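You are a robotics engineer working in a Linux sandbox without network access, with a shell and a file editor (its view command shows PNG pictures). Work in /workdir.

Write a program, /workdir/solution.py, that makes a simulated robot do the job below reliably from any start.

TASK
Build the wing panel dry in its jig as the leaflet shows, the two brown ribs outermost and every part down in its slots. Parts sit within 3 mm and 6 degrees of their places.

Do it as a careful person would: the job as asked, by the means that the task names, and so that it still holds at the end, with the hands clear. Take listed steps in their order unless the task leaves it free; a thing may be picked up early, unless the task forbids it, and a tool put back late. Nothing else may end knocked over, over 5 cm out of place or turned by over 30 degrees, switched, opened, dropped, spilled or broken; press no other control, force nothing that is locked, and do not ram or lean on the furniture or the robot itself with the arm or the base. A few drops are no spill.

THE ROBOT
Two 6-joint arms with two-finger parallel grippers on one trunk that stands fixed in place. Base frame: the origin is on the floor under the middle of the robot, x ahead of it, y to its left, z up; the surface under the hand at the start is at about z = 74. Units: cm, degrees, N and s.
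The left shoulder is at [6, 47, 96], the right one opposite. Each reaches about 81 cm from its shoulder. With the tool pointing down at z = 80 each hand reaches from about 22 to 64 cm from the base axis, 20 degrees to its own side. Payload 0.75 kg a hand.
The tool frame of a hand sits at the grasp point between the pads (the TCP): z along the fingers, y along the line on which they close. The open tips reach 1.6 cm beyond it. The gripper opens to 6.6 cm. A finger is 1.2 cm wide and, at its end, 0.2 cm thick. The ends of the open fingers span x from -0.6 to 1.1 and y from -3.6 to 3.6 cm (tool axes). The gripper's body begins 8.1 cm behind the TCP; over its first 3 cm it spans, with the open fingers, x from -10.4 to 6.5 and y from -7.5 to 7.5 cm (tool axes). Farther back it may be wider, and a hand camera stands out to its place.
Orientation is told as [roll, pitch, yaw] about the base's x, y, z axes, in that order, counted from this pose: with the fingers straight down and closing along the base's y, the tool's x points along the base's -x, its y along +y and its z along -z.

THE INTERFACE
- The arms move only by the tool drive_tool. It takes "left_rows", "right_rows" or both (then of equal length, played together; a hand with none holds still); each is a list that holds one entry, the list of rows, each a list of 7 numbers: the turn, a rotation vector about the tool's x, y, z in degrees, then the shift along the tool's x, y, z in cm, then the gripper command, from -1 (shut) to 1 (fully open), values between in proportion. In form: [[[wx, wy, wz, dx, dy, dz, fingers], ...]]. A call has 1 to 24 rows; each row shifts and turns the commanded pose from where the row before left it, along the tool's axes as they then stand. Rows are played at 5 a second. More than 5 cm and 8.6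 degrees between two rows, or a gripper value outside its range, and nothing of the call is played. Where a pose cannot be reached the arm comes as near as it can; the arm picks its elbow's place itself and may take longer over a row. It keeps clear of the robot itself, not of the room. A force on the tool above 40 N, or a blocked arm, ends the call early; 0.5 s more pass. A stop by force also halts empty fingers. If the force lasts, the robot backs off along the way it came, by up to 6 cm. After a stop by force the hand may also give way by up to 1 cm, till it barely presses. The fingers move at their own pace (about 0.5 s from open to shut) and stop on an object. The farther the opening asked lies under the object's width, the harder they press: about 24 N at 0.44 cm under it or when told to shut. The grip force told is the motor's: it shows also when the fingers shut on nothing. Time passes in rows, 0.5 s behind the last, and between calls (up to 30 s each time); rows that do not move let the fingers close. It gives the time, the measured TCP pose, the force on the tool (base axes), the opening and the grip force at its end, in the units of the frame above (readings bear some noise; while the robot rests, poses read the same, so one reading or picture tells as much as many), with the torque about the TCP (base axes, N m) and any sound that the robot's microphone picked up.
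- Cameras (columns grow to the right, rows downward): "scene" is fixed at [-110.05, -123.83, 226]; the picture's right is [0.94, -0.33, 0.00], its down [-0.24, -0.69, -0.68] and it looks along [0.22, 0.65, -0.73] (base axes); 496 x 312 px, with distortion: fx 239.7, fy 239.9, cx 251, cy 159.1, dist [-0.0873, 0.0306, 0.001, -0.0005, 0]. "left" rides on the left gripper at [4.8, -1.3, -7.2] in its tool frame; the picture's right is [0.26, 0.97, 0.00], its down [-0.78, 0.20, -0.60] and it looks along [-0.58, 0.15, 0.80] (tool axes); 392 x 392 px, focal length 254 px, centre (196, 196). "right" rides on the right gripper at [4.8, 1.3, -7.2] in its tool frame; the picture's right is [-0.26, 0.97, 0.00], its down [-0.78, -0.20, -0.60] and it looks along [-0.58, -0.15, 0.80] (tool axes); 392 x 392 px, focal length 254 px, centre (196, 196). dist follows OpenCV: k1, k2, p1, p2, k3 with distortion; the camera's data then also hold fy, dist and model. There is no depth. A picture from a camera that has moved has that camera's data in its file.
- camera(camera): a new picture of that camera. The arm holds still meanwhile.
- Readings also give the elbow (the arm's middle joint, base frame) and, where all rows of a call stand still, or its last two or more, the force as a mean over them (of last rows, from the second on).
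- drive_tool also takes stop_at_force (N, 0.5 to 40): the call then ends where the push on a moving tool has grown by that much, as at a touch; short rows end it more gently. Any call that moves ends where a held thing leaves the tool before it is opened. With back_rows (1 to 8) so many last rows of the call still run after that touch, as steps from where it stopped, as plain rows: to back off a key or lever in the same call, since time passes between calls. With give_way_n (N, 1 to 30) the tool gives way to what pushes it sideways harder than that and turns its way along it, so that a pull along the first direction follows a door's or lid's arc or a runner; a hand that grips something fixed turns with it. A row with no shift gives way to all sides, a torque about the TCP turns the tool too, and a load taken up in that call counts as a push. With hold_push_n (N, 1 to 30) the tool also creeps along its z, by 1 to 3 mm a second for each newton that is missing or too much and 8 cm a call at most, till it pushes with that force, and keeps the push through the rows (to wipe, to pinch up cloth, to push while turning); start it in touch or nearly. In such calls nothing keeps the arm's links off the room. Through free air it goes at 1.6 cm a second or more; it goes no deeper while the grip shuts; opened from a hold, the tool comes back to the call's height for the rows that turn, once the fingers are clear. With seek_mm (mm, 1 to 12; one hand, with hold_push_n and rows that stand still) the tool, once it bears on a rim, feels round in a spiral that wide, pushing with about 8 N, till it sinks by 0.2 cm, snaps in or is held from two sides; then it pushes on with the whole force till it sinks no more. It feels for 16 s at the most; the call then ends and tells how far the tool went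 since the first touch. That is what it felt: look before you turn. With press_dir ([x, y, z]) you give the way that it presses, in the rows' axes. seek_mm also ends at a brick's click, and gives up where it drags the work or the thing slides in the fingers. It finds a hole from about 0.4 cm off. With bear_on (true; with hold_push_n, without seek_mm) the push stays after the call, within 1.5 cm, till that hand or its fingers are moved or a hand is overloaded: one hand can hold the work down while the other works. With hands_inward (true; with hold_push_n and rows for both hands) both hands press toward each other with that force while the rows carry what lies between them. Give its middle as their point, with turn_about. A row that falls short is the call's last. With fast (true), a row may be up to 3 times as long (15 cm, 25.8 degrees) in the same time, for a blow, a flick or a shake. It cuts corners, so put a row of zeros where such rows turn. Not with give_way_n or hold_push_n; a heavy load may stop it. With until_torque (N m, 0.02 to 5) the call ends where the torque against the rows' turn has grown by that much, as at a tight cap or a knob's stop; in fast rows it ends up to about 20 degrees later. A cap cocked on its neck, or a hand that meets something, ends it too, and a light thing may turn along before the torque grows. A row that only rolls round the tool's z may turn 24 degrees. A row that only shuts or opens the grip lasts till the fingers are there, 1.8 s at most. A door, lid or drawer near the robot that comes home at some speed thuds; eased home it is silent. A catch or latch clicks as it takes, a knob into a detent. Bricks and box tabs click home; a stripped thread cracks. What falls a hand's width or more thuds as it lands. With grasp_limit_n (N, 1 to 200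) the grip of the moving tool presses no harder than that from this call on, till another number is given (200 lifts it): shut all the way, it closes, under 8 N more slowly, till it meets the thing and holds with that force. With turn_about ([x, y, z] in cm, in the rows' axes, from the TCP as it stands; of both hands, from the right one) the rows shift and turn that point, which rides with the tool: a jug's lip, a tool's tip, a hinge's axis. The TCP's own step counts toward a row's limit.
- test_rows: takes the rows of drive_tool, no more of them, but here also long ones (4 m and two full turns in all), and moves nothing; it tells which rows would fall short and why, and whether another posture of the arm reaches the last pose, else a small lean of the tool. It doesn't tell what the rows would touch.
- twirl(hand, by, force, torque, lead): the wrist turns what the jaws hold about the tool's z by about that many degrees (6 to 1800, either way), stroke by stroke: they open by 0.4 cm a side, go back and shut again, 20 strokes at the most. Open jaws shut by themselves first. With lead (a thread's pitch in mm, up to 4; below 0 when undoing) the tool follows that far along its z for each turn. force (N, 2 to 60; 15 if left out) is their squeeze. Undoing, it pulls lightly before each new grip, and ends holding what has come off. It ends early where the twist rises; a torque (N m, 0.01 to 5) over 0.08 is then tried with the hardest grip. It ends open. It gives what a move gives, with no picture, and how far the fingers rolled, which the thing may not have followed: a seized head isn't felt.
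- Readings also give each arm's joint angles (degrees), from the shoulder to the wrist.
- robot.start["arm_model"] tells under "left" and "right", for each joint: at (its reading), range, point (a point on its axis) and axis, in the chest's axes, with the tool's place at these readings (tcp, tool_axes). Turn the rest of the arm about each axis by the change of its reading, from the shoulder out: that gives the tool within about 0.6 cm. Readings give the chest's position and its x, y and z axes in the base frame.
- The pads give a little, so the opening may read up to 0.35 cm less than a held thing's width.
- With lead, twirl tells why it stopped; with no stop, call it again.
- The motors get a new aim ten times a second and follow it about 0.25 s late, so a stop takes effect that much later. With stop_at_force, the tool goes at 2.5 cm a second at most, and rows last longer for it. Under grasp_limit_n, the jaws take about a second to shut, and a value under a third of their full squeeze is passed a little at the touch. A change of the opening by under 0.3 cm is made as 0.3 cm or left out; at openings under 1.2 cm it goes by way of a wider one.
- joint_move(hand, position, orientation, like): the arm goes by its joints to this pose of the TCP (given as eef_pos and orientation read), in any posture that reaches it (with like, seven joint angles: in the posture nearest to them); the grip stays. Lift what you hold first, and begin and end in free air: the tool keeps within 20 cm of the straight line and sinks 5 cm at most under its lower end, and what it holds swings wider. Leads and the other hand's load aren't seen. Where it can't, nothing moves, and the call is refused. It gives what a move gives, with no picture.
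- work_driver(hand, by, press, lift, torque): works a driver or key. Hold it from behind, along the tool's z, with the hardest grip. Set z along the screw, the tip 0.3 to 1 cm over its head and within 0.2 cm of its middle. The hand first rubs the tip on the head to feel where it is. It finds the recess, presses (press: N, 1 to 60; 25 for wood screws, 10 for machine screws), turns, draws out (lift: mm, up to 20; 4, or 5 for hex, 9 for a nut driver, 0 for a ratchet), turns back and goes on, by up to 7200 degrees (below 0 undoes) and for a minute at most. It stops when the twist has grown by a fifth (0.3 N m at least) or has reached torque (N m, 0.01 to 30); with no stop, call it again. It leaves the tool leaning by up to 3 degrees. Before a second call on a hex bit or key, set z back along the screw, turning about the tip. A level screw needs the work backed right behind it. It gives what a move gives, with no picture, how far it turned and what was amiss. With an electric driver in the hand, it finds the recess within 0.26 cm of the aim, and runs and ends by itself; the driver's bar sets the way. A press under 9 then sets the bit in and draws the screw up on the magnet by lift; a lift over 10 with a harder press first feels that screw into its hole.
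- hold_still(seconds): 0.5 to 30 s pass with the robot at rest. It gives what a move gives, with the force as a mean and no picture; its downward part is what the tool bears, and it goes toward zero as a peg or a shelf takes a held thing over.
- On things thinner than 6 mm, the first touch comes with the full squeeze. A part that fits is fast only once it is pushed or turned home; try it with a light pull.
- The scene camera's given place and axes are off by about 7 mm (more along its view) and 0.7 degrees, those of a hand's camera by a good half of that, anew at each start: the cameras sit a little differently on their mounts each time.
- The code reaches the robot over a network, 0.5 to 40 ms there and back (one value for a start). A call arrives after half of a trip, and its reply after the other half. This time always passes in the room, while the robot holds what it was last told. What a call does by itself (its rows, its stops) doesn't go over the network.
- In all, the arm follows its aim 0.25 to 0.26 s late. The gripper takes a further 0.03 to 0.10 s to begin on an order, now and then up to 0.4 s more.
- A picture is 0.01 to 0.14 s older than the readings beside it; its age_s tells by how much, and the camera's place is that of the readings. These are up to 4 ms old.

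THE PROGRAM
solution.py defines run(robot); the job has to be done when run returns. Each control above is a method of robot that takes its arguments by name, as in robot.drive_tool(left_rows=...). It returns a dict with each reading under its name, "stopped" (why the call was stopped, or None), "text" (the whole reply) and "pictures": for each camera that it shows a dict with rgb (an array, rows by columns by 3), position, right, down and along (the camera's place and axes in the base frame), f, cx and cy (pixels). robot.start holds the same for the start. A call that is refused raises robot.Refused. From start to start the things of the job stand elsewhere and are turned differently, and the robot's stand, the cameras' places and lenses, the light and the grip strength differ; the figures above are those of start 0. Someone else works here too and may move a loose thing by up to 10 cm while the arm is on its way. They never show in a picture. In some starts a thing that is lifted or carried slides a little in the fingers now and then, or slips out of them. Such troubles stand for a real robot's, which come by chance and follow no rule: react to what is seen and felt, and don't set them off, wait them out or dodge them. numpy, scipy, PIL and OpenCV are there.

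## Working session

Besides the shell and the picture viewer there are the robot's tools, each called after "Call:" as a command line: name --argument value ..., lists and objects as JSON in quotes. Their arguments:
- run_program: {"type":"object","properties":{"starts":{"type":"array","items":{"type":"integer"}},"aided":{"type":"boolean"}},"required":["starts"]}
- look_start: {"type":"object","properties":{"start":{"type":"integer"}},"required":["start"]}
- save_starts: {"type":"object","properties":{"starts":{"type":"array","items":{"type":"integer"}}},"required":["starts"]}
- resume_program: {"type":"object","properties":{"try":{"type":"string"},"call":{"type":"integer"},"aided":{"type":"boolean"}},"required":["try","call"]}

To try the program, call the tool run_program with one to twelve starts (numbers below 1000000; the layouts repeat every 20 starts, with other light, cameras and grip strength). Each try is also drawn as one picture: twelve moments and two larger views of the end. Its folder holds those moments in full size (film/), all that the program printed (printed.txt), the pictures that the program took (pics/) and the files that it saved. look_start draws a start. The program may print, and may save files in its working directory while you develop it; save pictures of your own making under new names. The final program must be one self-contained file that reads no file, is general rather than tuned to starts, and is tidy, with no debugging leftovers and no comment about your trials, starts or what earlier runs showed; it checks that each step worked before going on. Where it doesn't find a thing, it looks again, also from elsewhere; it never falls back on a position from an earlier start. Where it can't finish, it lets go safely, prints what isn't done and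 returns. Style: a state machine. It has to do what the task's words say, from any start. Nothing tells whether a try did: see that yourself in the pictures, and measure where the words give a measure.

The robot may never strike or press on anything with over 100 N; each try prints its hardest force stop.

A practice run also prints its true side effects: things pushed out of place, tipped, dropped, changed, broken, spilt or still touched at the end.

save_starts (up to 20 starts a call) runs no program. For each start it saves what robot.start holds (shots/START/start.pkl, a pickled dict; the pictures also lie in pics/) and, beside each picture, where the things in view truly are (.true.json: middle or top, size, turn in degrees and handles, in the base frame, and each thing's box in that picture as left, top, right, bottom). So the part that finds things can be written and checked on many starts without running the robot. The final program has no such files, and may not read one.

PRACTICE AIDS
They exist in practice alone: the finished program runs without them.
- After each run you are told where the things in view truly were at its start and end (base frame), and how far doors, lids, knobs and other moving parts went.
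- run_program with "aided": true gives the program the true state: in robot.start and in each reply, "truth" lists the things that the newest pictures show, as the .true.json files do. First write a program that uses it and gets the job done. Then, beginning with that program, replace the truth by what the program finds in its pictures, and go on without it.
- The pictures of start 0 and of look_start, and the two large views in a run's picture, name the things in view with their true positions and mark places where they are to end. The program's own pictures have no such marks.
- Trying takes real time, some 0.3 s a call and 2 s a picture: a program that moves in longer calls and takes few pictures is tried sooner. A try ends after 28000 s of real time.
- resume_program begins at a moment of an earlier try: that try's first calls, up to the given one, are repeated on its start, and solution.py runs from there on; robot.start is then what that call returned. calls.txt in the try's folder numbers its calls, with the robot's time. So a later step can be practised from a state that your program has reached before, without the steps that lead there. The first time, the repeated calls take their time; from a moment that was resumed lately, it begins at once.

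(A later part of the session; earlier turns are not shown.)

```bash
cd /workdir && wc -l src/*.py && ls runs | tail -3 && ls runs/$(ls runs | tail -1) && cat src/90_builder.py
```

```text
   228 src/10_frames.py
   266 src/20_shapes.py
   439 src/30_vision.py
   167 src/40_arms.py
   154 src/50_room.py
   333 src/60_bench.py
   296 src/70_plan.py
   622 src/90_builder.py
  2505 total
034_start165
034_start166
034_start167
calls.txt
film
film.png
pics
printed.txt
solution.py


# ---------------------------------------------------------------- the state machine

TIP_POINT = FINGERTIP[None, :3, 3]


def grid(xs, ys, z, step):
    x, y = np.meshgrid(np.arange(xs[0], xs[1] + 0.1, step), np.arange(ys[0], ys[1] + 0.1, step))
    return np.c_[x.ravel(), y.ravel(), np.full(x.size, z)]


def seat_pose(thing, seat):
    """The pose in a seat that is nearest to the part's own."""
    turned = thing.kind in REVERSIBLE and thing.pose[:3, 1] @ seat[:3, 1] < 0
    return seat @ HALF_TURN if turned else seat


def seat_error(thing, seat):
    """How far a part's corners lie from where they belong. As no part can sink below its seat,
    that counts for nothing; a shift that nothing stops counts more."""
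    corners = thing.shape.vertices
    if thing.kind == "carbon tube":
        corners = corners * [0, 1, 0] + thing.shape.centre
    errors = (apply(thing.pose, corners) - apply(seat_pose(thing, seat), corners)) @ seat[:3, :3]
    errors[:, 2] -= min(errors[:, 2].mean(), 0)
    return np.abs(errors * [1, 1.55 if thing.kind in FREE_ENDED else 1, 1]).max()


def way_out(tool):
    """The direction, along the faces of the fingers, that is nearest to straight up."""
    direction = np.cross(tool[:3, 1], np.cross([0, 0, 1], tool[:3, 1]))
    return direction / norm(direction)


def is_gripped(grip):
    return max(grip.width - 0.35, 0.06) < grip.arm.width < grip.width + 0.3


class Builder:
    """Each state is a method that returns the next state.

    At first:       start > find_jig > calibrate > survey > choose
    For each part:  (examine >) approach > pick > carry > aim > insert > release > inspect > choose
    At last:        check > finish > report

    A part that one grip cannot seat goes by hold_out > take_over, or by a resting place.
    One that sits wrong leads to scrutinise and press, one that is missing to survey, and a
    stopped move to recover. Too many troubles in a row lead to give_up.
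    """

    PATIENCE, TOLERANCE, NEARLY = 12, 0.3, 1.1

    def __init__(self, robot):
        self.calibration = Calibration()
        self.bench = Bench(self.calibration)
        self.arms = {hand: Arm(robot, hand, self.calibration) for hand in HANDS}
        self.step = self.plan = self.thing = self.target = self.seat = None
        self.grip = self.next_grip = self.pressure = self.interrupted = self.reason = None
        self.held, self.areas, self.troubles, self.insertions = False, [], 0, 0

    def run(self):
        state = self.start
        while state:
            try:
                state = state()
            except (Interrupted, ValueError) as interruption:  # a move stopped, or a fit broke down
                if state != self.recover:
                    self.interrupted = state
                state = self.trouble(str(interruption), self.recover)

    # Moving

    def other(self, arm):
        return self.arms["left" if arm.hand == "right" else "right"]

    def holds(self, arm):
        return self.held and arm is self.grip.arm

    def load_points(self, arm, step=1.5):
        """Points on the part in the hand, in the tool's axes."""
        if not self.holds(arm):
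            return np.zeros((0, 3))
        return apply(inverse(self.grip.frame), self.thing.shape.outline(step))

    def moving_points(self, arm):
        """Points on the hand and its part, which may slide and tilt between the fingers."""
        load = self.load_points(arm)
        sagged = load + np.outer(0.4 + 0.11 * norm(load - TIP_POINT), [0, 0, 1])
        return np.r_[hand_points(arm.opening), load, sagged]

    def obstacle(self, arm):
        other = self.other(arm)
        return np.r_[arm_points(other, other.joints), apply(other.tool, self.load_points(other))]

    def relief(self):
        return self.bench.relief(self.thing if self.held else None)

    def resting_joints(self, arm):
        return arm.solve(shift(34, 56 * SIDE[arm.hand], 102) @ DOWN)

    def travel(self, arm, joints):
        path = route(arm, joints, self.relief(), self.moving_points(arm), self.obstacle(arm))
        if path is None:
            raise Interrupted("there is no free way")
        arm.follow(path)

    def park(self, arm):
        if np.abs(arm.joints - self.resting_joints(arm)).max() > 10:
            self.travel(arm, self.resting_joints(arm))

    def above(self, arm, tool):
        """The frame over a place of work from which the hand is free to travel, if within reach."""
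        gap = self.relief().travel_gap(tool, self.moving_points(arm))
        tools = shift(z=np.linspace(np.clip(0.7 - gap, 2.5, 8), 2.5, 12)) @ tool
        return tools[np.minimum(joint_room(arm.solve(tools)), 0).argmax()]

    def go_above(self, arm, tool):
        self.park(self.other(arm))
        self.travel(arm, arm.solve(self.above(arm, tool)))

    def close_on(self, grip, play, outward, room):
        """Comes at the part against the outward direction and shuts the fingers on it. They
        touch down where the room under them is small. Gives the grip as it came about."""
        arm, tool = grip.arm, self.thing.pose @ grip.frame
        tips = apply(FINGERTIP, [[0, -2, 0], [0, 2, 0]])
        corners = apply(self.thing.pose, self.thing.shape.vertices) - apply(tool, TIP_POINT)
        ready = shift(*outward * min((corners @ outward).max() + 0.5, 3.5)) @ tool
        arm.grip(grip.width + play)
        arm.line(ready)
        arm.settle(ready, tips, min(0.15, play / 5))
        if room < 0.35:
            arm.line(shift(z=-room - 0.25) @ tool, pace=0.6, touching=True)
        else:
            arm.line(tool, pace=0.6)
            arm.settle(tool, tips, 0.1, 3)
        arm.grip(0)
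        if not is_gripped(grip):
            raise Interrupted(f"the fingers missed the {self.thing.kind}")
        along_pads = twist_between(tool, arm.tool) * [1, 0, 1, 0, 1, 0]
        return grip._replace(frame=grip.frame @ from_twist(along_pads))

    def lower(self, goal, allowance):
        """Lowers the part to a frame, and feels about for the way if it stays too high."""
        arm, thing = self.grip.arm, self.thing
        about = (shift(*apply(goal @ inverse(self.grip.frame), thing.shape.centre))
                 @ turn("z", heading(self.calibration.jig())))
        sway = [1, thing.kind not in FREE_ENDED, 0, 0, 0, np.degrees(1 / max(thing.length / 2, 6))]
        ways = np.zeros((6, 6))
        ways[:, [0, 1, 5]] = (1, 1, 0), (-1, -1, 0), (1, -1, 0), (-1, 1, 0), (0, 0, 1), (0, 0, -1)
        arm.line(goal, pace=0.6, touching=True)
        if arm.miss(goal, TIP_POINT)[0, 2] < allowance:
            return True
        for aside in from_twist(np.concatenate([ways * sway * reach for reach in (0.15, 0.25, 0.35)])):
            arm.line(about @ aside @ inverse(about) @ goal, pace=0.3, touching=True)
            if arm.miss(goal, TIP_POINT)[0, 2] < allowance:
                arm.line(goal, pace=0.3, touching=True)
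                return True
        return False

    # Seeing

    def picture(self, arm):
        picture, other = arm.picture(), self.other(arm)
        picture.intruders = hand_items(other.tool, other.width)
        return picture

    def look(self, arm, points, distances, worth):
        """Takes a picture from where it is worth most, and tells how well it shows each point."""
        relief, obstacle = self.relief(), self.obstacle(arm)
        arm.opening = FULL_OPENING
        joints, shown = viewpoints(arm, points, distances, relief, obstacle)
        if len(joints):
            values = worth(joints, shown) * (1 - np.abs(joints - arm.joints).max(1) / 1500)
            for k in np.argsort(-values)[:8]:
                path = route(arm, joints[k], relief, hand_points(FULL_OPENING), obstacle)
                if path is not None:
                    arm.follow(path)
                    return self.picture(arm), shown[k]
        raise Interrupted("there is no place to look from")

    def look_at_part(self, arm, distances):
        """A picture of the whole of the part at work, with both its ends."""
        points = apply(self.thing.pose, self.thing.shape.outline(2.5))
        ends = norm(points - self.thing.middle) > 0.4 * self.thing.length
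        return self.look(arm, points, distances,
                         lambda _, shown: shown.mean(1) + shown[:, ends].min(1))[0]

    def look_at_end(self, arm):
        """A close picture of the nearer end of the strip at work, which shows how it is rolled."""
        corners, along = self.thing.shape.vertices, self.thing.pose[:3, 1]
        end = np.copysign(1, (shoulder(arm.hand)[:3, 3] - self.thing.middle) @ along)
        points = apply(self.thing.pose, corners[end * corners[:, 1] > corners[:, 1].max() - 0.1])

        def worth(joints, shown):
            toward = self.calibration.camera(arm.hand, joints)[:, :3, 3] - points.mean(0)
            return (shown > 0).mean(1) * (1 + end * toward @ along / norm(toward)) ** 2 / norm(toward)

        return self.look(arm, points, (12, 32), worth)[0]

    def witness(self):
        """A picture of the part at work from the other hand, if that can get to see it."""
        try:
            return [self.bench.register(self.look_at_part(self.other(self.grip.arm), (16, 42)))]
        except Interrupted:
            return []

    def locate(self, pictures, guesses, near, far, sliding=False, rises=(-np.inf, np.inf)):
        """Fits the part at work near the first guess; more freely only if that fits clearly better
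        and its rise is within bounds. Near and far are each a covariance and the pixels to search."""
        shape, backdrops = self.thing.shape, self.bench.backdrops(pictures, self.thing)
        results = [best_fit(shape, guesses[:1], near[0], backdrops, radius) for radius in (0, near[1])]
        best = max(results, key=lambda result: result.score)
        free = best_fit(shape, guesses, far[0], backdrops, far[1])
        if free.score > 1.1 * best.score + 0.01:
            rise = apply(free.pose, shape.centre)[2] - apply(guesses[0], shape.centre)[2]
            best = free if rises[0] < rise < rises[1] else best
        return find_ends(shape, best, backdrops) if sliding and is_match(best) else best

    def sight(self, grip):
        """Measures the part from the hand that is about to grip it; tells whether it is there.
        At a second try a faint match will do, if it is right where the part was found."""
        spot = grip.frame @ FINGERTIP
        to_part = adjoint(spot)
        result = self.locate([self.picture(grip.arm)], [self.thing.pose],
                             (carried(spread(0.25, 0.25, 0.15, 1, 1, 1), to_part), 18),
                             (carried(spread(0.6, 0.6, 0.2, 3, 2, 3), to_part), 36))
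        there = is_match(result, max(SURE - 0.03 * self.troubles, LIKELY))
        if self.troubles and not there and is_match(result, FAINT):
            there = norm((result.pose - self.thing.pose) @ spot[:, 3]) < 0.35
        if there:
            self.thing.pose = result.pose
        return there

    def measure_grip(self, witnessed):
        """Measures how the part lies in the fingers; tells whether that worked."""
        arm, frame, width = self.grip
        if not is_gripped(self.grip):
            raise Interrupted(f"the {self.thing.kind} has left the fingers")
        self.thing.pose = arm.tool @ inverse(frame)
        pictures = [self.picture(arm)] + (self.witness() if witnessed else [])
        to_part, roll = adjoint(frame @ FINGERTIP), 4 if width > 2.5 or self.target is None else 0.8
        result = self.locate(pictures, [self.thing.pose],
                             (carried(spread(0.2, 0.04, 0.2, roll, 2, 0.4), to_part), 25),
                             (carried(spread(0.9, 0.05, 0.6, 2 * roll, 9, 0.4), to_part), 50),
                             self.thing.kind in STRIPS and len(pictures) > 1)
        if is_match(result):
            self.thing.pose = result.pose
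            self.grip = self.grip._replace(frame=inverse(result.pose) @ arm.tool)
        return is_match(result)

    def see_put_down(self, pictures):
        """Finds the part at work near its destination; tells whether it is there."""
        thing, place = self.thing, self.destination()
        result = self.locate(pictures, [place, thing.pose],
                             (spread(0.15, 0.15, 0.15, 1, 1, 0.7), 10),
                             (spread(0.4, 0.5, 0.7, 5, 6, 2), 25),
                             thing.kind in FREE_ENDED, (-0.35, 0.4 if self.seat is None else np.inf))
        if is_match(result):
            self.thing.pose = result.pose
        return is_match(result)

    # Keeping track

    def free_seats(self, step):
        return [seat for seat in step.seats
                if all(thing.seat is not seat for thing in self.bench.things)]

    def destination(self):
        if self.seat is None:
            return self.target
        return seat_pose(self.thing, self.calibration.jig() @ self.seat)

    def is_in_place(self):
        return self.seat is None or seat_error(self.thing, self.destination()) < self.TOLERANCE

    def is_covered(self):
        """Whether the part at work lies under others that are seated."""
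        return any(thing.seat is not None and LAYER.get(thing.kind, 2) > LAYER.get(self.thing.kind, 2)
                   for thing in self.bench.things)

    def accept(self):
        """Books the part at work as being where it was to go."""
        if self.seat is not None:
            self.thing.seat, self.troubles = self.seat, 0
            self.bench.fallen.discard(self.thing.kind)
            return self.choose
        self.thing.rests += 1
        if self.insertions >= 4 or self.thing.rests > 3:
            return self.trouble(f"the {self.thing.kind} did not go into its slots", self.choose)
        return self.choose

    def trouble(self, reason, state):
        """Goes on with the state, unless too much has gone wrong since a part was last seated."""
        print(f"Trouble: {reason}.")
        self.troubles, self.reason = self.troubles + 1, reason
        if self.troubles > self.PATIENCE + 6:
            return self.set_down if self.held and self.troubles < self.PATIENCE + 10 else self.report
        return self.give_up if self.troubles > self.PATIENCE and state != self.recover else state

    def lose(self, fallen):
        """Forgets where the part at work is, and has it searched for around there."""
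        if self.thing in self.bench.things:
            self.bench.things.remove(self.thing)
        if fallen:
            self.bench.fallen.add(self.thing.kind)
        self.areas = [np.clip(self.thing.middle[:2] + [[-reach], [reach]], *self.bench.area())
                      for reach in (13, 21)]
        return self.trouble(f"the {self.thing.kind} is not where it was", self.survey)
< truncated lines 328-342 >
..., 50), lambda _, s: s @ unseen)
            if self.bench.find_jig(picture):
                return self.calibrate
            unseen *= 1 - 0.7 * shown
        return self.trouble("the jig was not found", self.find_jig)

    def calibrate(self):
        """Has each hand see the jig from the places that tell the most about its errors."""
        spots = grid((-10, 10), (-18, 18), RAIL_Z, 4)
        ends = np.abs(spots[:, 1]) > 11
        for hand, arm in self.arms.items():
            def worth(joints, shown):
                news = (np.linalg.slogdet(self.calibration.doubt(hand, joints))[1]
                        - np.linalg.slogdet(self.calibration.picture_noise(hand, joints))[1])
                return news * np.minimum(1, shown[:, ends].mean(1) / 0.35) ** 2

            for _ in range(12):
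                if self.calibration.count(hand) < 7:
                    points = apply(self.calibration.jig(), spots)
                    self.bench.learn_from(self.look(arm, points, (18, 32), worth)[0])
            self.park(arm)
            if self.calibration.count(hand) < 6:
                return self.trouble("the jig was not seen often enough", self.find_jig)
        return self.survey

    def survey(self):
        """Looks around the place where a part went missing, else over the whole table."""
        everywhere = not self.areas
        area = self.bench.area() if everywhere else self.areas.pop(0)
        points = grid(*area.T, TABLE_Z + 1, 4)
        if self.plan is None:
            points = points[~self.bench.on_jig(points)]
        need, pictures = np.full(len(points), 1.6 if everywhere else 2.4), []
        for hand, arm in self.arms.items():
            mine = points[:, 1] * SIDE[hand] > -1
            for _ in range(5 if everywhere else 3):
                if need[mine].sum() < 0.15 * len(points):
                    break
                self.park(self.other(arm))
                picture, shown = self.look(arm, points[mine], (22, 36),
                                           lambda _, shown: np.minimum(shown, need[mine]).sum(1))
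                need[mine] = np.maximum(need[mine] - shown, 0)
                pictures.append(picture)
        self.bench.review(pictures, area)
        return self.choose

    def choose(self):
        """Takes up the leaflet's next step with the part that is easiest to bring."""
        self.step = next((step for step in STEPS if self.free_seats(step)), None)
        if self.step is None:
            return self.check
        kind, free_seats = self.step.kind, self.free_seats(self.step)
        loose = [thing for thing in self.bench.things if thing.kind == kind and thing.seat is None]
        if len(loose) < len(free_seats) and self.troubles < 4 or not loose:
            if self.troubles > 1:
                self.bench.fallen.add(kind)
            return self.trouble(f"a {kind} was not found", self.survey)
        in_the_way = [thing for thing in loose if self.bench.on_jig(thing.middle)]
        plans = (Plan(thing, free_seats, list(self.arms.values()), self.bench, 0.7 * self.troubles)
                 for thing in in_the_way or loose)
        self.plan = min(plans, key=lambda plan: plan.cost)
        self.thing, self.grip, self.areas = self.plan.thing, self.plan.grip, []
        if not np.isfinite(self.plan.cost):
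            return self.lose(False)
        return self.approach if self.thing.examined else self.examine

    def examine(self):
        """Sees a long or fallen part whole, to be sure of its ends and of how it lies."""
        arm, thing, bench = self.grip.arm, self.thing, self.bench
        self.park(self.other(arm))
        if thing.kind in bench.fallen:
            pictures = [bench.register(self.look_at_part(arm, (18, 30))) for _ in range(3)]
        else:
            pictures = [self.look_at_part(arm, (18, 30)) for _ in range(2)]
        backdrops, reach = bench.backdrops(pictures, thing), min(0.4 * thing.length, 11)
        area = thing.middle[:2] + [[-reach], [reach]]
        result = bench.match(thing.kind, backdrops, area, [thing.pose])
        if not is_match(result, SURE):
            return self.lose(False)
        thing.pose, thing.examined = result.pose, True
        if thing.kind in bench.fallen and thing.kind in PROFILED:
            end_view = bench.backdrops([bench.register(self.look_at_end(arm))], thing)
            thing.pose = best_roll(thing.shape, thing.pose, backdrops, end_view)
        return self.choose

    def approach(self):
        """Brings the hand over the part and makes sure that it is still there."""
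        self.grip.arm.opening = FULL_OPENING
        self.go_above(self.grip.arm, self.thing.pose @ self.grip.frame)
        return self.pick if self.sight(self.grip) else self.lose(False)

    def pick(self):
        """Grips the part and lifts it out."""
        arm, tool = self.grip.arm, self.thing.pose @ self.grip.frame
        relief = self.bench.relief(self.thing)
        room = relief.gap(relief.exact, tool, both_fingers(FINGER_POINTS, self.grip.width + PUT_PLAY))
        self.grip = self.close_on(self.grip, self.plan.play, way_out(tool), room)
        self.held, self.insertions, self.thing.presses = True, 0, 0
        arm.line(self.above(arm, arm.tool), touching=True)
        return self.carry

    def carry(self):
        """Brings the part over its seat, or over a resting place."""
        seating = self.insertions < 4 and self.troubles <= self.PATIENCE
        self.target, self.seat = self.plan.destination(self.grip, seating)
        if self.target is None:
            return self.hold_out
        self.go_above(self.grip.arm, self.target @ self.grip.frame)
        return self.aim

    def hold_out(self):
        """Brings the part to where the other hand can take it."""
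        arm = self.grip.arm
        self.insertions += 1
        pose, self.next_grip = self.plan.meeting(self.grip)
        self.park(self.other(arm))
        self.travel(arm, arm.solve(pose @ self.grip.frame))
        if not self.measure_grip(True):
            return self.carry
        moved = np.abs(twist_between(pose, self.thing.pose)) > [0.7] * 3 + [8] * 3
        return self.carry if moved.any() else self.take_over

    def take_over(self):
        """Grips the part with the other hand; only then the first lets go."""
        giving, (arm, frame, _) = self.grip, self.next_grip
        arm.opening = FULL_OPENING
        self.travel(arm, arm.solve(self.thing.pose @ frame @ shift(z=-STANDOFF)))
        if not self.sight(self.next_grip):
            return self.carry
        outward = -(self.thing.pose @ frame)[:3, 2]
        self.grip = self.close_on(self.next_grip, HANDOVER_PLAY, outward, np.inf)
        self.insertions = 0
        giving.arm.grip(giving.width + PICK_PLAY)
        giving.arm.line(giving.arm.tool @ shift(z=-STANDOFF))
        return self.carry

    def aim(self):
        """Measures the part in the fingers, and makes sure that its destination still holds."""
        if self.seat is None:
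            self.measure_grip(False)
            return self.insert
        if self.measure_grip(True):
            target, seat = self.plan.destination(self.grip, True)
            if seat is self.seat and target[:3, 1] @ self.target[:3, 1] > 0:
                self.target = target
                return self.insert
        self.insertions += 1
        return self.carry

    def insert(self):
        """Lowers the part stage by stage; lifts it again where it does not go down."""
        arm, tool = self.grip.arm, self.target @ self.grip.frame
        points, tailward = self.load_points(arm, 3.0), self.calibration.jig()[:3, 0]
        way_in = self.step.way_in if self.seat is not None else [(0, 1.3)]
        entry, *goals = [shift(*aside * tailward + [0, 0, height]) @ tool
                         for aside, height in [*way_in, (0, -0.3)]]
        arm.line(shift(z=0.5) @ entry)
        arm.settle(shift(z=0.5) @ entry, points, 0.15, 2)
        arm.line(entry, pace=0.6)
        arm.settle(entry, points, 0.1)
        for goal in goals:
            if not self.lower(goal, 0.65 if goal is goals[-1] else 0.35) and self.insertions < 6:
                self.insertions += 1
                arm.line(self.above(arm, tool), touching=True)
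                return self.carry
        if self.seat is not None and self.thing.kind in FREE_ENDED:
            arm.settle(shift(z=arm.miss(tool, TIP_POINT)[0, 2]) @ tool, TIP_POINT, 0.07, 4)
        return self.release

    def release(self):
        """Opens the fingers a little and draws them out along the part."""
        arm = self.grip.arm
        self.thing.pose, self.held = arm.tool @ inverse(self.grip.frame), False
        arm.grip(max(self.grip.width + 0.6, 1.3))
        clear = shift(*2 * way_out(arm.tool)) @ arm.tool
        arm.line(clear, self.above(arm, clear))
        return self.inspect if self.troubles <= self.PATIENCE else self.give_up

    def inspect(self):
        """Looks at the part from where the hands are."""
        self.grip.arm.grip(FULL_OPENING)
        arms = [self.grip.arm] if self.seat is None else self.arms.values()
        seen = self.see_put_down([self.bench.register(self.picture(arm)) for arm in arms])
        return self.accept() if seen and self.is_in_place() else self.scrutinise

    def scrutinise(self):
        """Takes a close look at a part that does not seem to be where it was put."""
        thing = self.thing
        arm = max(self.arms.values(), key=lambda arm: SIDE[arm.hand] * thing.middle[1])
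        self.park(self.other(arm))
        pictures = [self.bench.register(self.look_at_part(arm, (14, 26))) for _ in range(3)]
        if not self.see_put_down(pictures):
            return self.accept() if self.is_covered() else self.lose(True)
        if self.is_in_place():
            return self.accept()
        if thing.presses < 3 and seat_error(thing, self.destination()) < self.NEARLY:
            thing.presses += 1
            self.pressure = pressing(thing, self.destination(), list(self.arms.values()),
                                     self.bench.relief(thing))
            if self.pressure:
                return self.press
        return self.trouble(f"the {thing.kind} is not down in its slots",
                            self.give_up if self.is_covered() else self.choose)

    def press(self):
        """Sets the shut fingertips on a part, draws it to its seat and presses it down."""
        arm, tool, way = self.pressure
        self.grip, arm.opening = Grip(arm, None, 0.0), 0.0
        self.go_above(arm, tool)
        arm.line(shift(z=0.8) @ tool)
        arm.settle(shift(z=0.8) @ tool, TIP_POINT, 0.1)
        lead = np.array([0, 0, -0.3])
        arm.line(shift(*lead) @ tool, pace=0.6, touching=True)
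        goal = shift(*way[:2]) @ tool
        for sinking in (0, 0, min(way[2], 0) - 0.1):
            pull = np.clip(-arm.miss(goal, TIP_POINT)[0, :2], -1.5, 1.5)
            pull = np.clip(lead[:2] + pull, way[:2] - 0.3, way[:2] + 0.3) - lead[:2]
            leads = lead + np.linspace(0.2, 1, 5)[:, None] * np.r_[pull, sinking]
            arm.glide(arm.solve(shift(*leads.T) @ tool), touching=True)
            lead = leads[-1]
        arm.line(self.above(arm, arm.tool), touching=True)
        return self.scrutinise

    def check(self):
        """Looks the whole panel over for a part that has shifted since it was seated."""
        pictures, points = [], apply(self.calibration.jig(), grid((-10, 10), (-16, 16), 4, 4))
        for arm in self.arms.values():
            self.park(self.other(arm))
            need = np.ones(len(points))
            for _ in range(2):
                picture, shown = self.look(arm, points, (18, 30), lambda _, shown: shown @ need)
                need *= 1 - 0.8 * shown
                pictures.append(self.bench.register(picture))
        seated = [thing for thing in self.bench.things if thing.seat is not None and thing.doubts < 2]
        for thing in seated:
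            self.thing, self.seat = thing, thing.seat
            if not (self.see_put_down(pictures) and self.is_in_place()):
                thing.seat, thing.doubts = None, thing.doubts + 1
                return self.scrutinise
        return self.finish

    def recover(self):
        """Brings the hands apart and up into free air, and goes on by what they hold."""
        dropped = self.held and not is_gripped(self.grip)
        if dropped:
            self.thing.pose, self.held = self.grip.arm.tool @ inverse(self.grip.frame), False
        if (("force" in self.reason or "blocked" in self.reason) and self.interrupted
                not in (self.pick, self.take_over, self.insert, self.release, self.press)):
            self.bench.clutter = min(self.bench.clutter + 2, 12)
        for arm in sorted(self.arms.values(), key=self.holds):
            if not self.holds(arm):
                if arm.opening < FULL_OPENING:
                    arm.grip(min(max(arm.width + 0.8, 1.3), FULL_OPENING))
                if distance_to(self.obstacle(arm), arm.tool, self.moving_points(arm)) < 3:
                    arm.line(arm.tool @ shift(z=-STANDOFF), touching=True)
            if self.relief().travel_gap(arm.tool, self.moving_points(arm)) < 1.5:
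                arm.line(self.above(arm, arm.tool), touching=True)
            if not arm.in_step:
                arm.jump(arm.slack())
        if self.held:
            return self.carry
        if self.troubles > self.PATIENCE:
            return self.give_up
        if self.interrupted in (self.pick, self.carry, self.hold_out, self.take_over, self.aim,
                                self.insert):
            return self.lose(True)
        if self.interrupted in (self.release, self.press):
            return self.scrutinise
        return self.choose if self.interrupted in (self.examine, self.approach) else self.interrupted

    def give_up(self):
        """Has a part that is still held put down before the hands withdraw."""
        return self.carry if self.held else self.finish

    def set_down(self):
        """The last resort: lowers the part where it is, till it rests on something."""
        arm, relief = self.grip.arm, self.relief()
        height = relief.gap(relief.exact, arm.tool, np.r_[hand_points(0), self.load_points(arm, 0.5)])
        arm.line(shift(z=-height) @ arm.tool, touching=True)
        return self.release

    def finish(self):
        """Takes both hands clear of the work."""
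        for arm in self.arms.values():
            arm.opening = FULL_OPENING
            self.park(arm)
        return self.report

    def report(self):
        left = [f"{step.kind} ({len(self.free_seats(step))})"
                for step in STEPS if self.free_seats(step)]
        if left:
            print(f"Not done, since {self.reason}. Not in place: {', '.join(left)}.")
        else:
            print("The wing panel is built.")


def run(robot):
    Builder(robot).run()
```

```bash
cd /workdir && cat dev/t_tube.py; echo ------; cat tmp/ystat.py; echo ------; cat dev/offline.py; echo -----; cat dev/lib.py
```

```text
from lib import *
ims=[]
for st,n in (('check',107),('scrutinise',118)):
    b,P,th,s=moment(17,32,st,n)
    th=[t for t in b.things if t.kind=='carbon tube'][0]; seat=b.calibration.jig()@STEPS[5].seats[0]; th.pose=seat
    for p in P:
        b.register(p); bk=b.backdrops([p],th)[0]
        r=fit(th.shape,seat,spread(0.15,0.15,0.15,1,1,0.7),[bk]); print(st,p.n,r.score,r.count,twist_between(seat,r.pose))
        ims.append(cv2.resize(dots(bk,th.shape,seat,s=2),(520,520),interpolation=cv2.INTER_AREA))
while len(ims)%3: ims.append(0*ims[0])
cv2.imwrite('tmp/a.png',np.vstack([np.hstack(ims[i:i+3]) for i in range(0,len(ims),3)]))
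------
import re,glob,numpy as np
rows=[]
for f in sorted(glob.glob('/workdir/runs/0[12]*_start*/notes.txt')):
    run=int(f.split('/')[3][:3])
    if run<16: continue
    L=open(f).read().split('\n')
    state=None; aim={}; seq=[]
    for l in L:
        m=re.match(r'\[(\d+)\] (\w+)',l)
        if m: state=m.group(2); continue
        m=re.match(r'\s+located (stringer|carbon tube) ([\d.]+) (\d+) \[(.*?)\]',l)
        if m:
            v=np.array(m.group(4).split(),float); seq.append((m.group(1),state,v))
    for kind in ('stringer','carbon tube'):
        s=[(st,v) for k,st,v in seq if k==kind]
        sts=[x[0] for x in s]
        if sts[:3]==['approach','aim','inspect']:
            chk=[v for st,v in s if st=='check']
            rows.append((f.split('/')[3],kind,s[0][1][1],s[1][1][1],s[2][1][1],chk[0][1] if chk and len(s)==4 else np.nan))
for kind in ('stringer','carbon tube'):
    A=np.array([r[2:] for r in rows if r[1]==kind])
    print(kind,len(A))
    for r in rows:
        if r[1]==kind: print('  ',r[0],np.round(r[2:],2))
    ok=np.abs(A[:,1])<0.35
    B=A[ok]
    print('slope inspect~aim',np.polyfit(B[:,1],B[:,2],1),'std',B[:,2].std(),'mean',B[:,2].mean())
    for w in (0,0.25,0.5,0.75,1): print(w, np.sqrt(((B[:,2]+w*B[:,1])**2).mean()).round(3), np.abs(B[:,2]+w*B[:,1]).max().round(2))
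------
exec(open('/workdir/dev/lib.py').read())
def cam_frame(d):
    T=shift(*d['position']); T[:3,:3]=Rotation.from_matrix(np.array([d['right'],d['down'],d['along']]).T).as_matrix(); return T
def load_pics(run,start):
    S=pickle.load(open(f'/workdir/shots/{start}/start.pkl','rb')); cal=Calibration()
    mount={h:inverse(forward(h,read_q(S,h)))@cam_frame(S['pictures'][h]) for h in HANDS}
    P=[]
    for f in sorted(glob.glob(f'/workdir/runs/{run:03d}_start{start}/pics/*.json'),key=lambda f:int(f.split('/')[-1].split('_')[0])):
        n,h=f.split('/')[-1][:-5].split('_')
        if int(n)==0 or h=='scene': continue
        q=backward(h,cam_frame(json.load(open(f)))@inverse(mount[h]))
        p=Picture(cv2.imread(f[:-4]+'png')[:,:,::-1],h,q,6.6,cal); p.n=int(n); P.append(p)
    b=Bench(cal); i=0
    while not b.find_jig(P[i]): i+=1
    i+=1
    while cal.count('left')<7: b.learn_from(P[i]); i+=1
    return S,b,P,i
-----
import sys,glob,pickle,json,time
sys.path[:0]=['/workdir']
from tools import sheet,zoom,plot
for f in sorted(glob.glob('/workdir/src/*.py')): exec(compile(open(f).read(),f,'exec'))
np.set_printoptions(suppress=True,precision=2,linewidth=200)
NAMES={'main spar':'main spar','rear spar':'rear spar','end rib':'end rib','foam core rib':'foam rib','servo mount':'servo mount','carbon tube':'carbon tube','spruce stringer':'stringer','leading edge strip':'leading edge','trailing edge strip':'trailing edge','spar holder':'spar holder','rib holder':'rib holder','strip holder':'strip holder'}
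def read_q(r,h):
    T=shift(*r[h+'_eef_pos']); T[:3,:3]=Rotation.from_euler('xyz',r[h+'_orientation'],degrees=True).as_matrix()
    return backward(h,T@DOWN)
TAB=(Shape().patch(0,0,-0.02,200,240,'table').finish(),shift(50,0,74))
def overlay(pic,items,back=(TAB,),s=2,gamma=0.8,text=''):
    im=cv2.resize((255*(pic.rgb[:,:,::-1]/255)**gamma).astype(np.uint8),None,fx=s,fy=s,interpolation=cv2.INTER_CUBIC)
    for k,(sh,T) in enumerate(items):
        d=Drawing(pic,list(back)+[x for j,x in enumerate(items) if j!=k])
        P=d.visible_edges(sh,T)[0]
        for u in (project(P)+0.5)*s-0.5: cv2.circle(im,tuple(np.round(u*16).astype(int)),int(6*s),[(0,0,255),(0,255,0),(255,0,255),(0,255,255)][k%4],-1,cv2.LINE_AA,4)
    m=cv2.resize(pic.hidden().astype(np.uint8),None,fx=s,fy=s,interpolation=cv2.INTER_NEAREST)
    cv2.drawContours(im,cv2.findContours(m,cv2.RETR_LIST,cv2.CHAIN_APPROX_NONE)[0],-1,(255,120,0),1)
    cv2.putText(im,text,(5,15),0,0.5,(0,255,255),1)
    return im
def rd(run,start=None):
    d=sorted(glob.glob(f'/workdir/runs/{run:03d}_start{"*" if start is None else start}'))[0]; f=open(d+'/log.pkl','rb'); L=[]
    while True:
        try: L.append(pickle.load(f))
        except (EOFError,pickle.UnpicklingError): break
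    try: E=pickle.load(open(d+'/end.pkl','rb'))
    except Exception: E=None
    return L,E
def restore(E):
    cal=Calibration(); cal.values=E['values']; cal.sightings=E['sightings']; cal.expected=E['expected']; cal.covariance=E['covariance']; return cal
def pictures(L,cal):
    out=[]; last=L[0][2]
    for n,(name,k,r) in enumerate(L):
        if isinstance(r,str): continue
        if name=='camera':
            h=k['camera']; p=Picture(r['pictures'][h]['rgb'],h,read_q(last,h),last[h+'_width'],cal); p.n=n; p.truth=r.get('truth'); p.raw=r['pictures'][h]; out.append(p)
        else: last=r
    return out
def survey_run(k): return rd(9 if k==1 else 10 if k<=10 else 11,k)
def truths(L):
    out={}
    for name,k,r in L:
        if isinstance(r,dict):
            for t in r.get('truth') or []:
                if t['name'] in NAMES: out[(NAMES[t['name']],tuple(np.round(t['centre'][:2])))]=t
    return [(k[0],t) for k,t in out.items()]
def compare(things,T):
    rows=[]
    for th in things:
        c=apply(th.pose,th.shape.centre); cand=[t for k,t in T if k==th.kind]
        if not cand: rows.append((th.kind,c,None,None,None)); continue
        t=min(cand,key=lambda t:norm(np.array(t['centre'])-c)); dy=heading(th.pose)-t['yaw']-90-(90 if th.kind=='strip holder' else 0)*0
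        rows.append((th.kind,c,np.array(t['centre']),dy,t))
    A=np.array([r[1][:2] for r in rows if r[2] is not None]); B=np.array([r[2][:2] for r in rows if r[2] is not None])
    if not len(A): return []
    w=np.ones(len(A)); J=np.zeros((len(A),2,3)); J[:,0,0]=J[:,1,1]=1; J[:,0,2]=-A[:,1]/57.3; J[:,1,2]=(A[:,0]-50)/57.3
    for _ in range(10):
        x=np.linalg.solve(np.einsum('n,nij,nik->jk',w,J,J)+1e-3*np.eye(3),np.einsum('n,nij,ni->j',w,J,B-A)); w=1/(1+(norm(B-A-J@x)/0.15)**2)
    out=[]
    for kind,c,tc,dy,t in rows:
        if tc is None: out.append((kind,None,None)); continue
        e=c+[x[0]-c[1]*x[2]/57.3,x[1]+(c[0]-50)*x[2]/57.3,0]-tc
        per=90 if kind=='strip holder' else 180 if kind in('main spar','rear spar','carbon tube','stringer','spar holder','rib holder','strip holder') else 360
        out.append((kind,e,(dy+x[2]+per/2)%per-per/2))
    return out

def show(back,sh,T,s=3,rot=True):
    P,_,n,*c=back.visible_edges(sh,T); px=project(P)
    if not len(P): return np.zeros((10,10,3),np.uint8)
    lk,off,best=find_steps(back.picture.rgb,px,n,*c,3)
    w=(best*np.exp(-0.5*(off/0.8)**2)).max(1)
    im=cv2.resize((255*(back.picture.rgb[:,:,::-1]/255)**0.7).astype(np.uint8),None,fx=s,fy=s,interpolation=cv2.INTER_CUBIC)
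    md=cv2.resize((255*(back.with_shape(sh,T).image()[:,:,::-1]/255)**0.7).astype(np.uint8),None,fx=s,fy=s,interpolation=cv2.INTER_NEAREST)
    for u,v in zip((px+0.5)*s-0.5,w): cv2.circle(md,tuple(np.round(u).astype(int)),2,(0,int(255*min(1,2*v)),int(255*min(1,2-2*v))),-1)
    lo=(np.clip(px.min(0)-10,0,391)*s).astype(int); hi=(np.clip(px.max(0)+10,0,391)*s).astype(int); w=np.s_[lo[1]:hi[1],lo[0]:hi[0]]
    return np.vstack([im[w],md[w]]) if hi[0]-lo[0]>hi[1]-lo[1] or not rot else np.rot90(np.hstack([im[w],md[w]]),-1).copy()

def moment(run,start,state,n):
    """bench, pictures and the thing at the state that began at call n; poses as after that state"""
    L,E=rd(run,start); d=glob.glob(f'/workdir/runs/{run:03d}_start{start}')[0]; S=pickle.load(open(d+'/snaps.pkl','rb'))
    j=[i for i,s in enumerate(S) if s['n']==n and s['state']==state][0]; s=S[j]; nx=S[min(j+1,len(S)-1)]
    cal=restore(E); cal.values=s['values']; b=Bench(cal); b.things=[Thing(t[0],t[1]) for t in s['things']]
    P=[p for p in pictures(L,cal) if n<p.n<=(nx['n'] if nx is not s else 10**6)]
    for p in P:
        last=[r for nm,k,r in L[:p.n] if nm!='camera' and not isinstance(r,str)][-1]; o='left' if p.hand=='right' else 'right'
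        p.intruders=hand_items(cal.tool(o,read_q(last,o)),last[o+'_width']); p.last=last
    th=b.things[s['index']] if s['index'] is not None else None
    if th and s['grasp'] is not None and P: th.pose=cal.tool(s['hand'],read_q(P[0].last,s['hand']))@inverse(nx['grasp'] if nx['grasp'] is not None else s['grasp'])
    elif th and len(nx['things'])==len(s['things']): th.pose=nx['things'][s['index']][1]
    return b,P,th,s
def dots(back,sh,T,s=2,gamma=0.6,box=None):
    P,_,n,*c=back.visible_edges(sh,T); px=project(P)
    im=cv2.resize((255*(back.picture.rgb[:,:,::-1]/255)**gamma).astype(np.uint8),None,fx=s,fy=s,interpolation=cv2.INTER_CUBIC)
    if len(P):
        lk,off,best=find_steps(back.picture.rgb,px,n,*c,3); w=(best*np.exp(-0.5*(off/0.8)**2)).max(1)
        for u,v in zip((px+0.5)*s-0.5,w): cv2.circle(im,tuple(np.round(u*16).astype(int)),14,(0,int(255*min(1,2*v)),int(255*min(1,2-2*v))),-1,cv2.LINE_AA,4)
    return im if box is None else im[box[1]*s:box[3]*s,box[0]*s:box[2]*s]

def joint_log(L):
    """(n, hand, start measured, commands[], end measured, reply) for drive calls"""
    cmd={}; last=L[0][2]; out=[]
    for n,(name,k,r) in enumerate(L):
        if isinstance(r,str) or name in('camera','start'): continue
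        if name=='joint_move': cmd[k['hand']]=reading_to_frame(k['position'],k['orientation'])
        if name=='drive_tool':
            for h in HANDS:
                if h+'_rows' in k:
                    T=cmd[h]; Q=[backward(h,T)]
                    for row in k[h+'_rows'][0]: T=T@from_twist(np.round(row[3:6]+row[:3],2)); Q.append(backward(h,T))
                    cmd[h]=T if not r['stopped'] else forward(h,read_q(r,h)); out.append((n,h,read_q(last,h),np.array(Q),read_q(r,h),r))
        last=r
    return out

class FakeRobot:
    class Refused(Exception): pass
    def __init__(s,start): s.start=start
def builder_at(run,start,state,n):
    """a Builder as it was when that state began"""
    L,E=rd(run,start); d=glob.glob(f'/workdir/runs/{run:03d}_start{start}')[0]; S=pickle.load(open(d+'/snaps.pkl','rb'))
    s=[s for s in S if s['n']==n and s['state']==state][0]
    last=[r for nm,k,r in L[:n+1] if nm!='camera' and not isinstance(r,str)][-1]
    B=Builder(FakeRobot(last)); cal=B.calibration; cal.values=s['values']; cal.sightings=E['sightings']; cal.expected=E['expected']; cal.covariance=E['covariance']
    B.bench.bare=E['bare'].astype(np.float32)
    for kind,pose,seat,ex in s['things']:
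        t=Thing(kind,pose); t.examined=ex
        if seat is not None: t.seat=[x for st in STEPS for x in st.seats if np.allclose(x,seat)][0]
        B.bench.things.append(t)
    for h,a in B.arms.items(): a.trim,a.command,a.opening=s['arms'][h]; a.in_step=True
    B.step=next((st for st in STEPS if B.free_seats(st)),None); B.snap=s
    if s['index'] is not None: B.thing=B.bench.things[s['index']]
    B.bench.fallen=s.get('fallen',set()); B.areas=s.get('areas',[])
    if s['grasp'] is not None: B.held=True; B.grip=Grip(B.arms[s['hand']],s['grasp'],s.get('width'))
    return B
```

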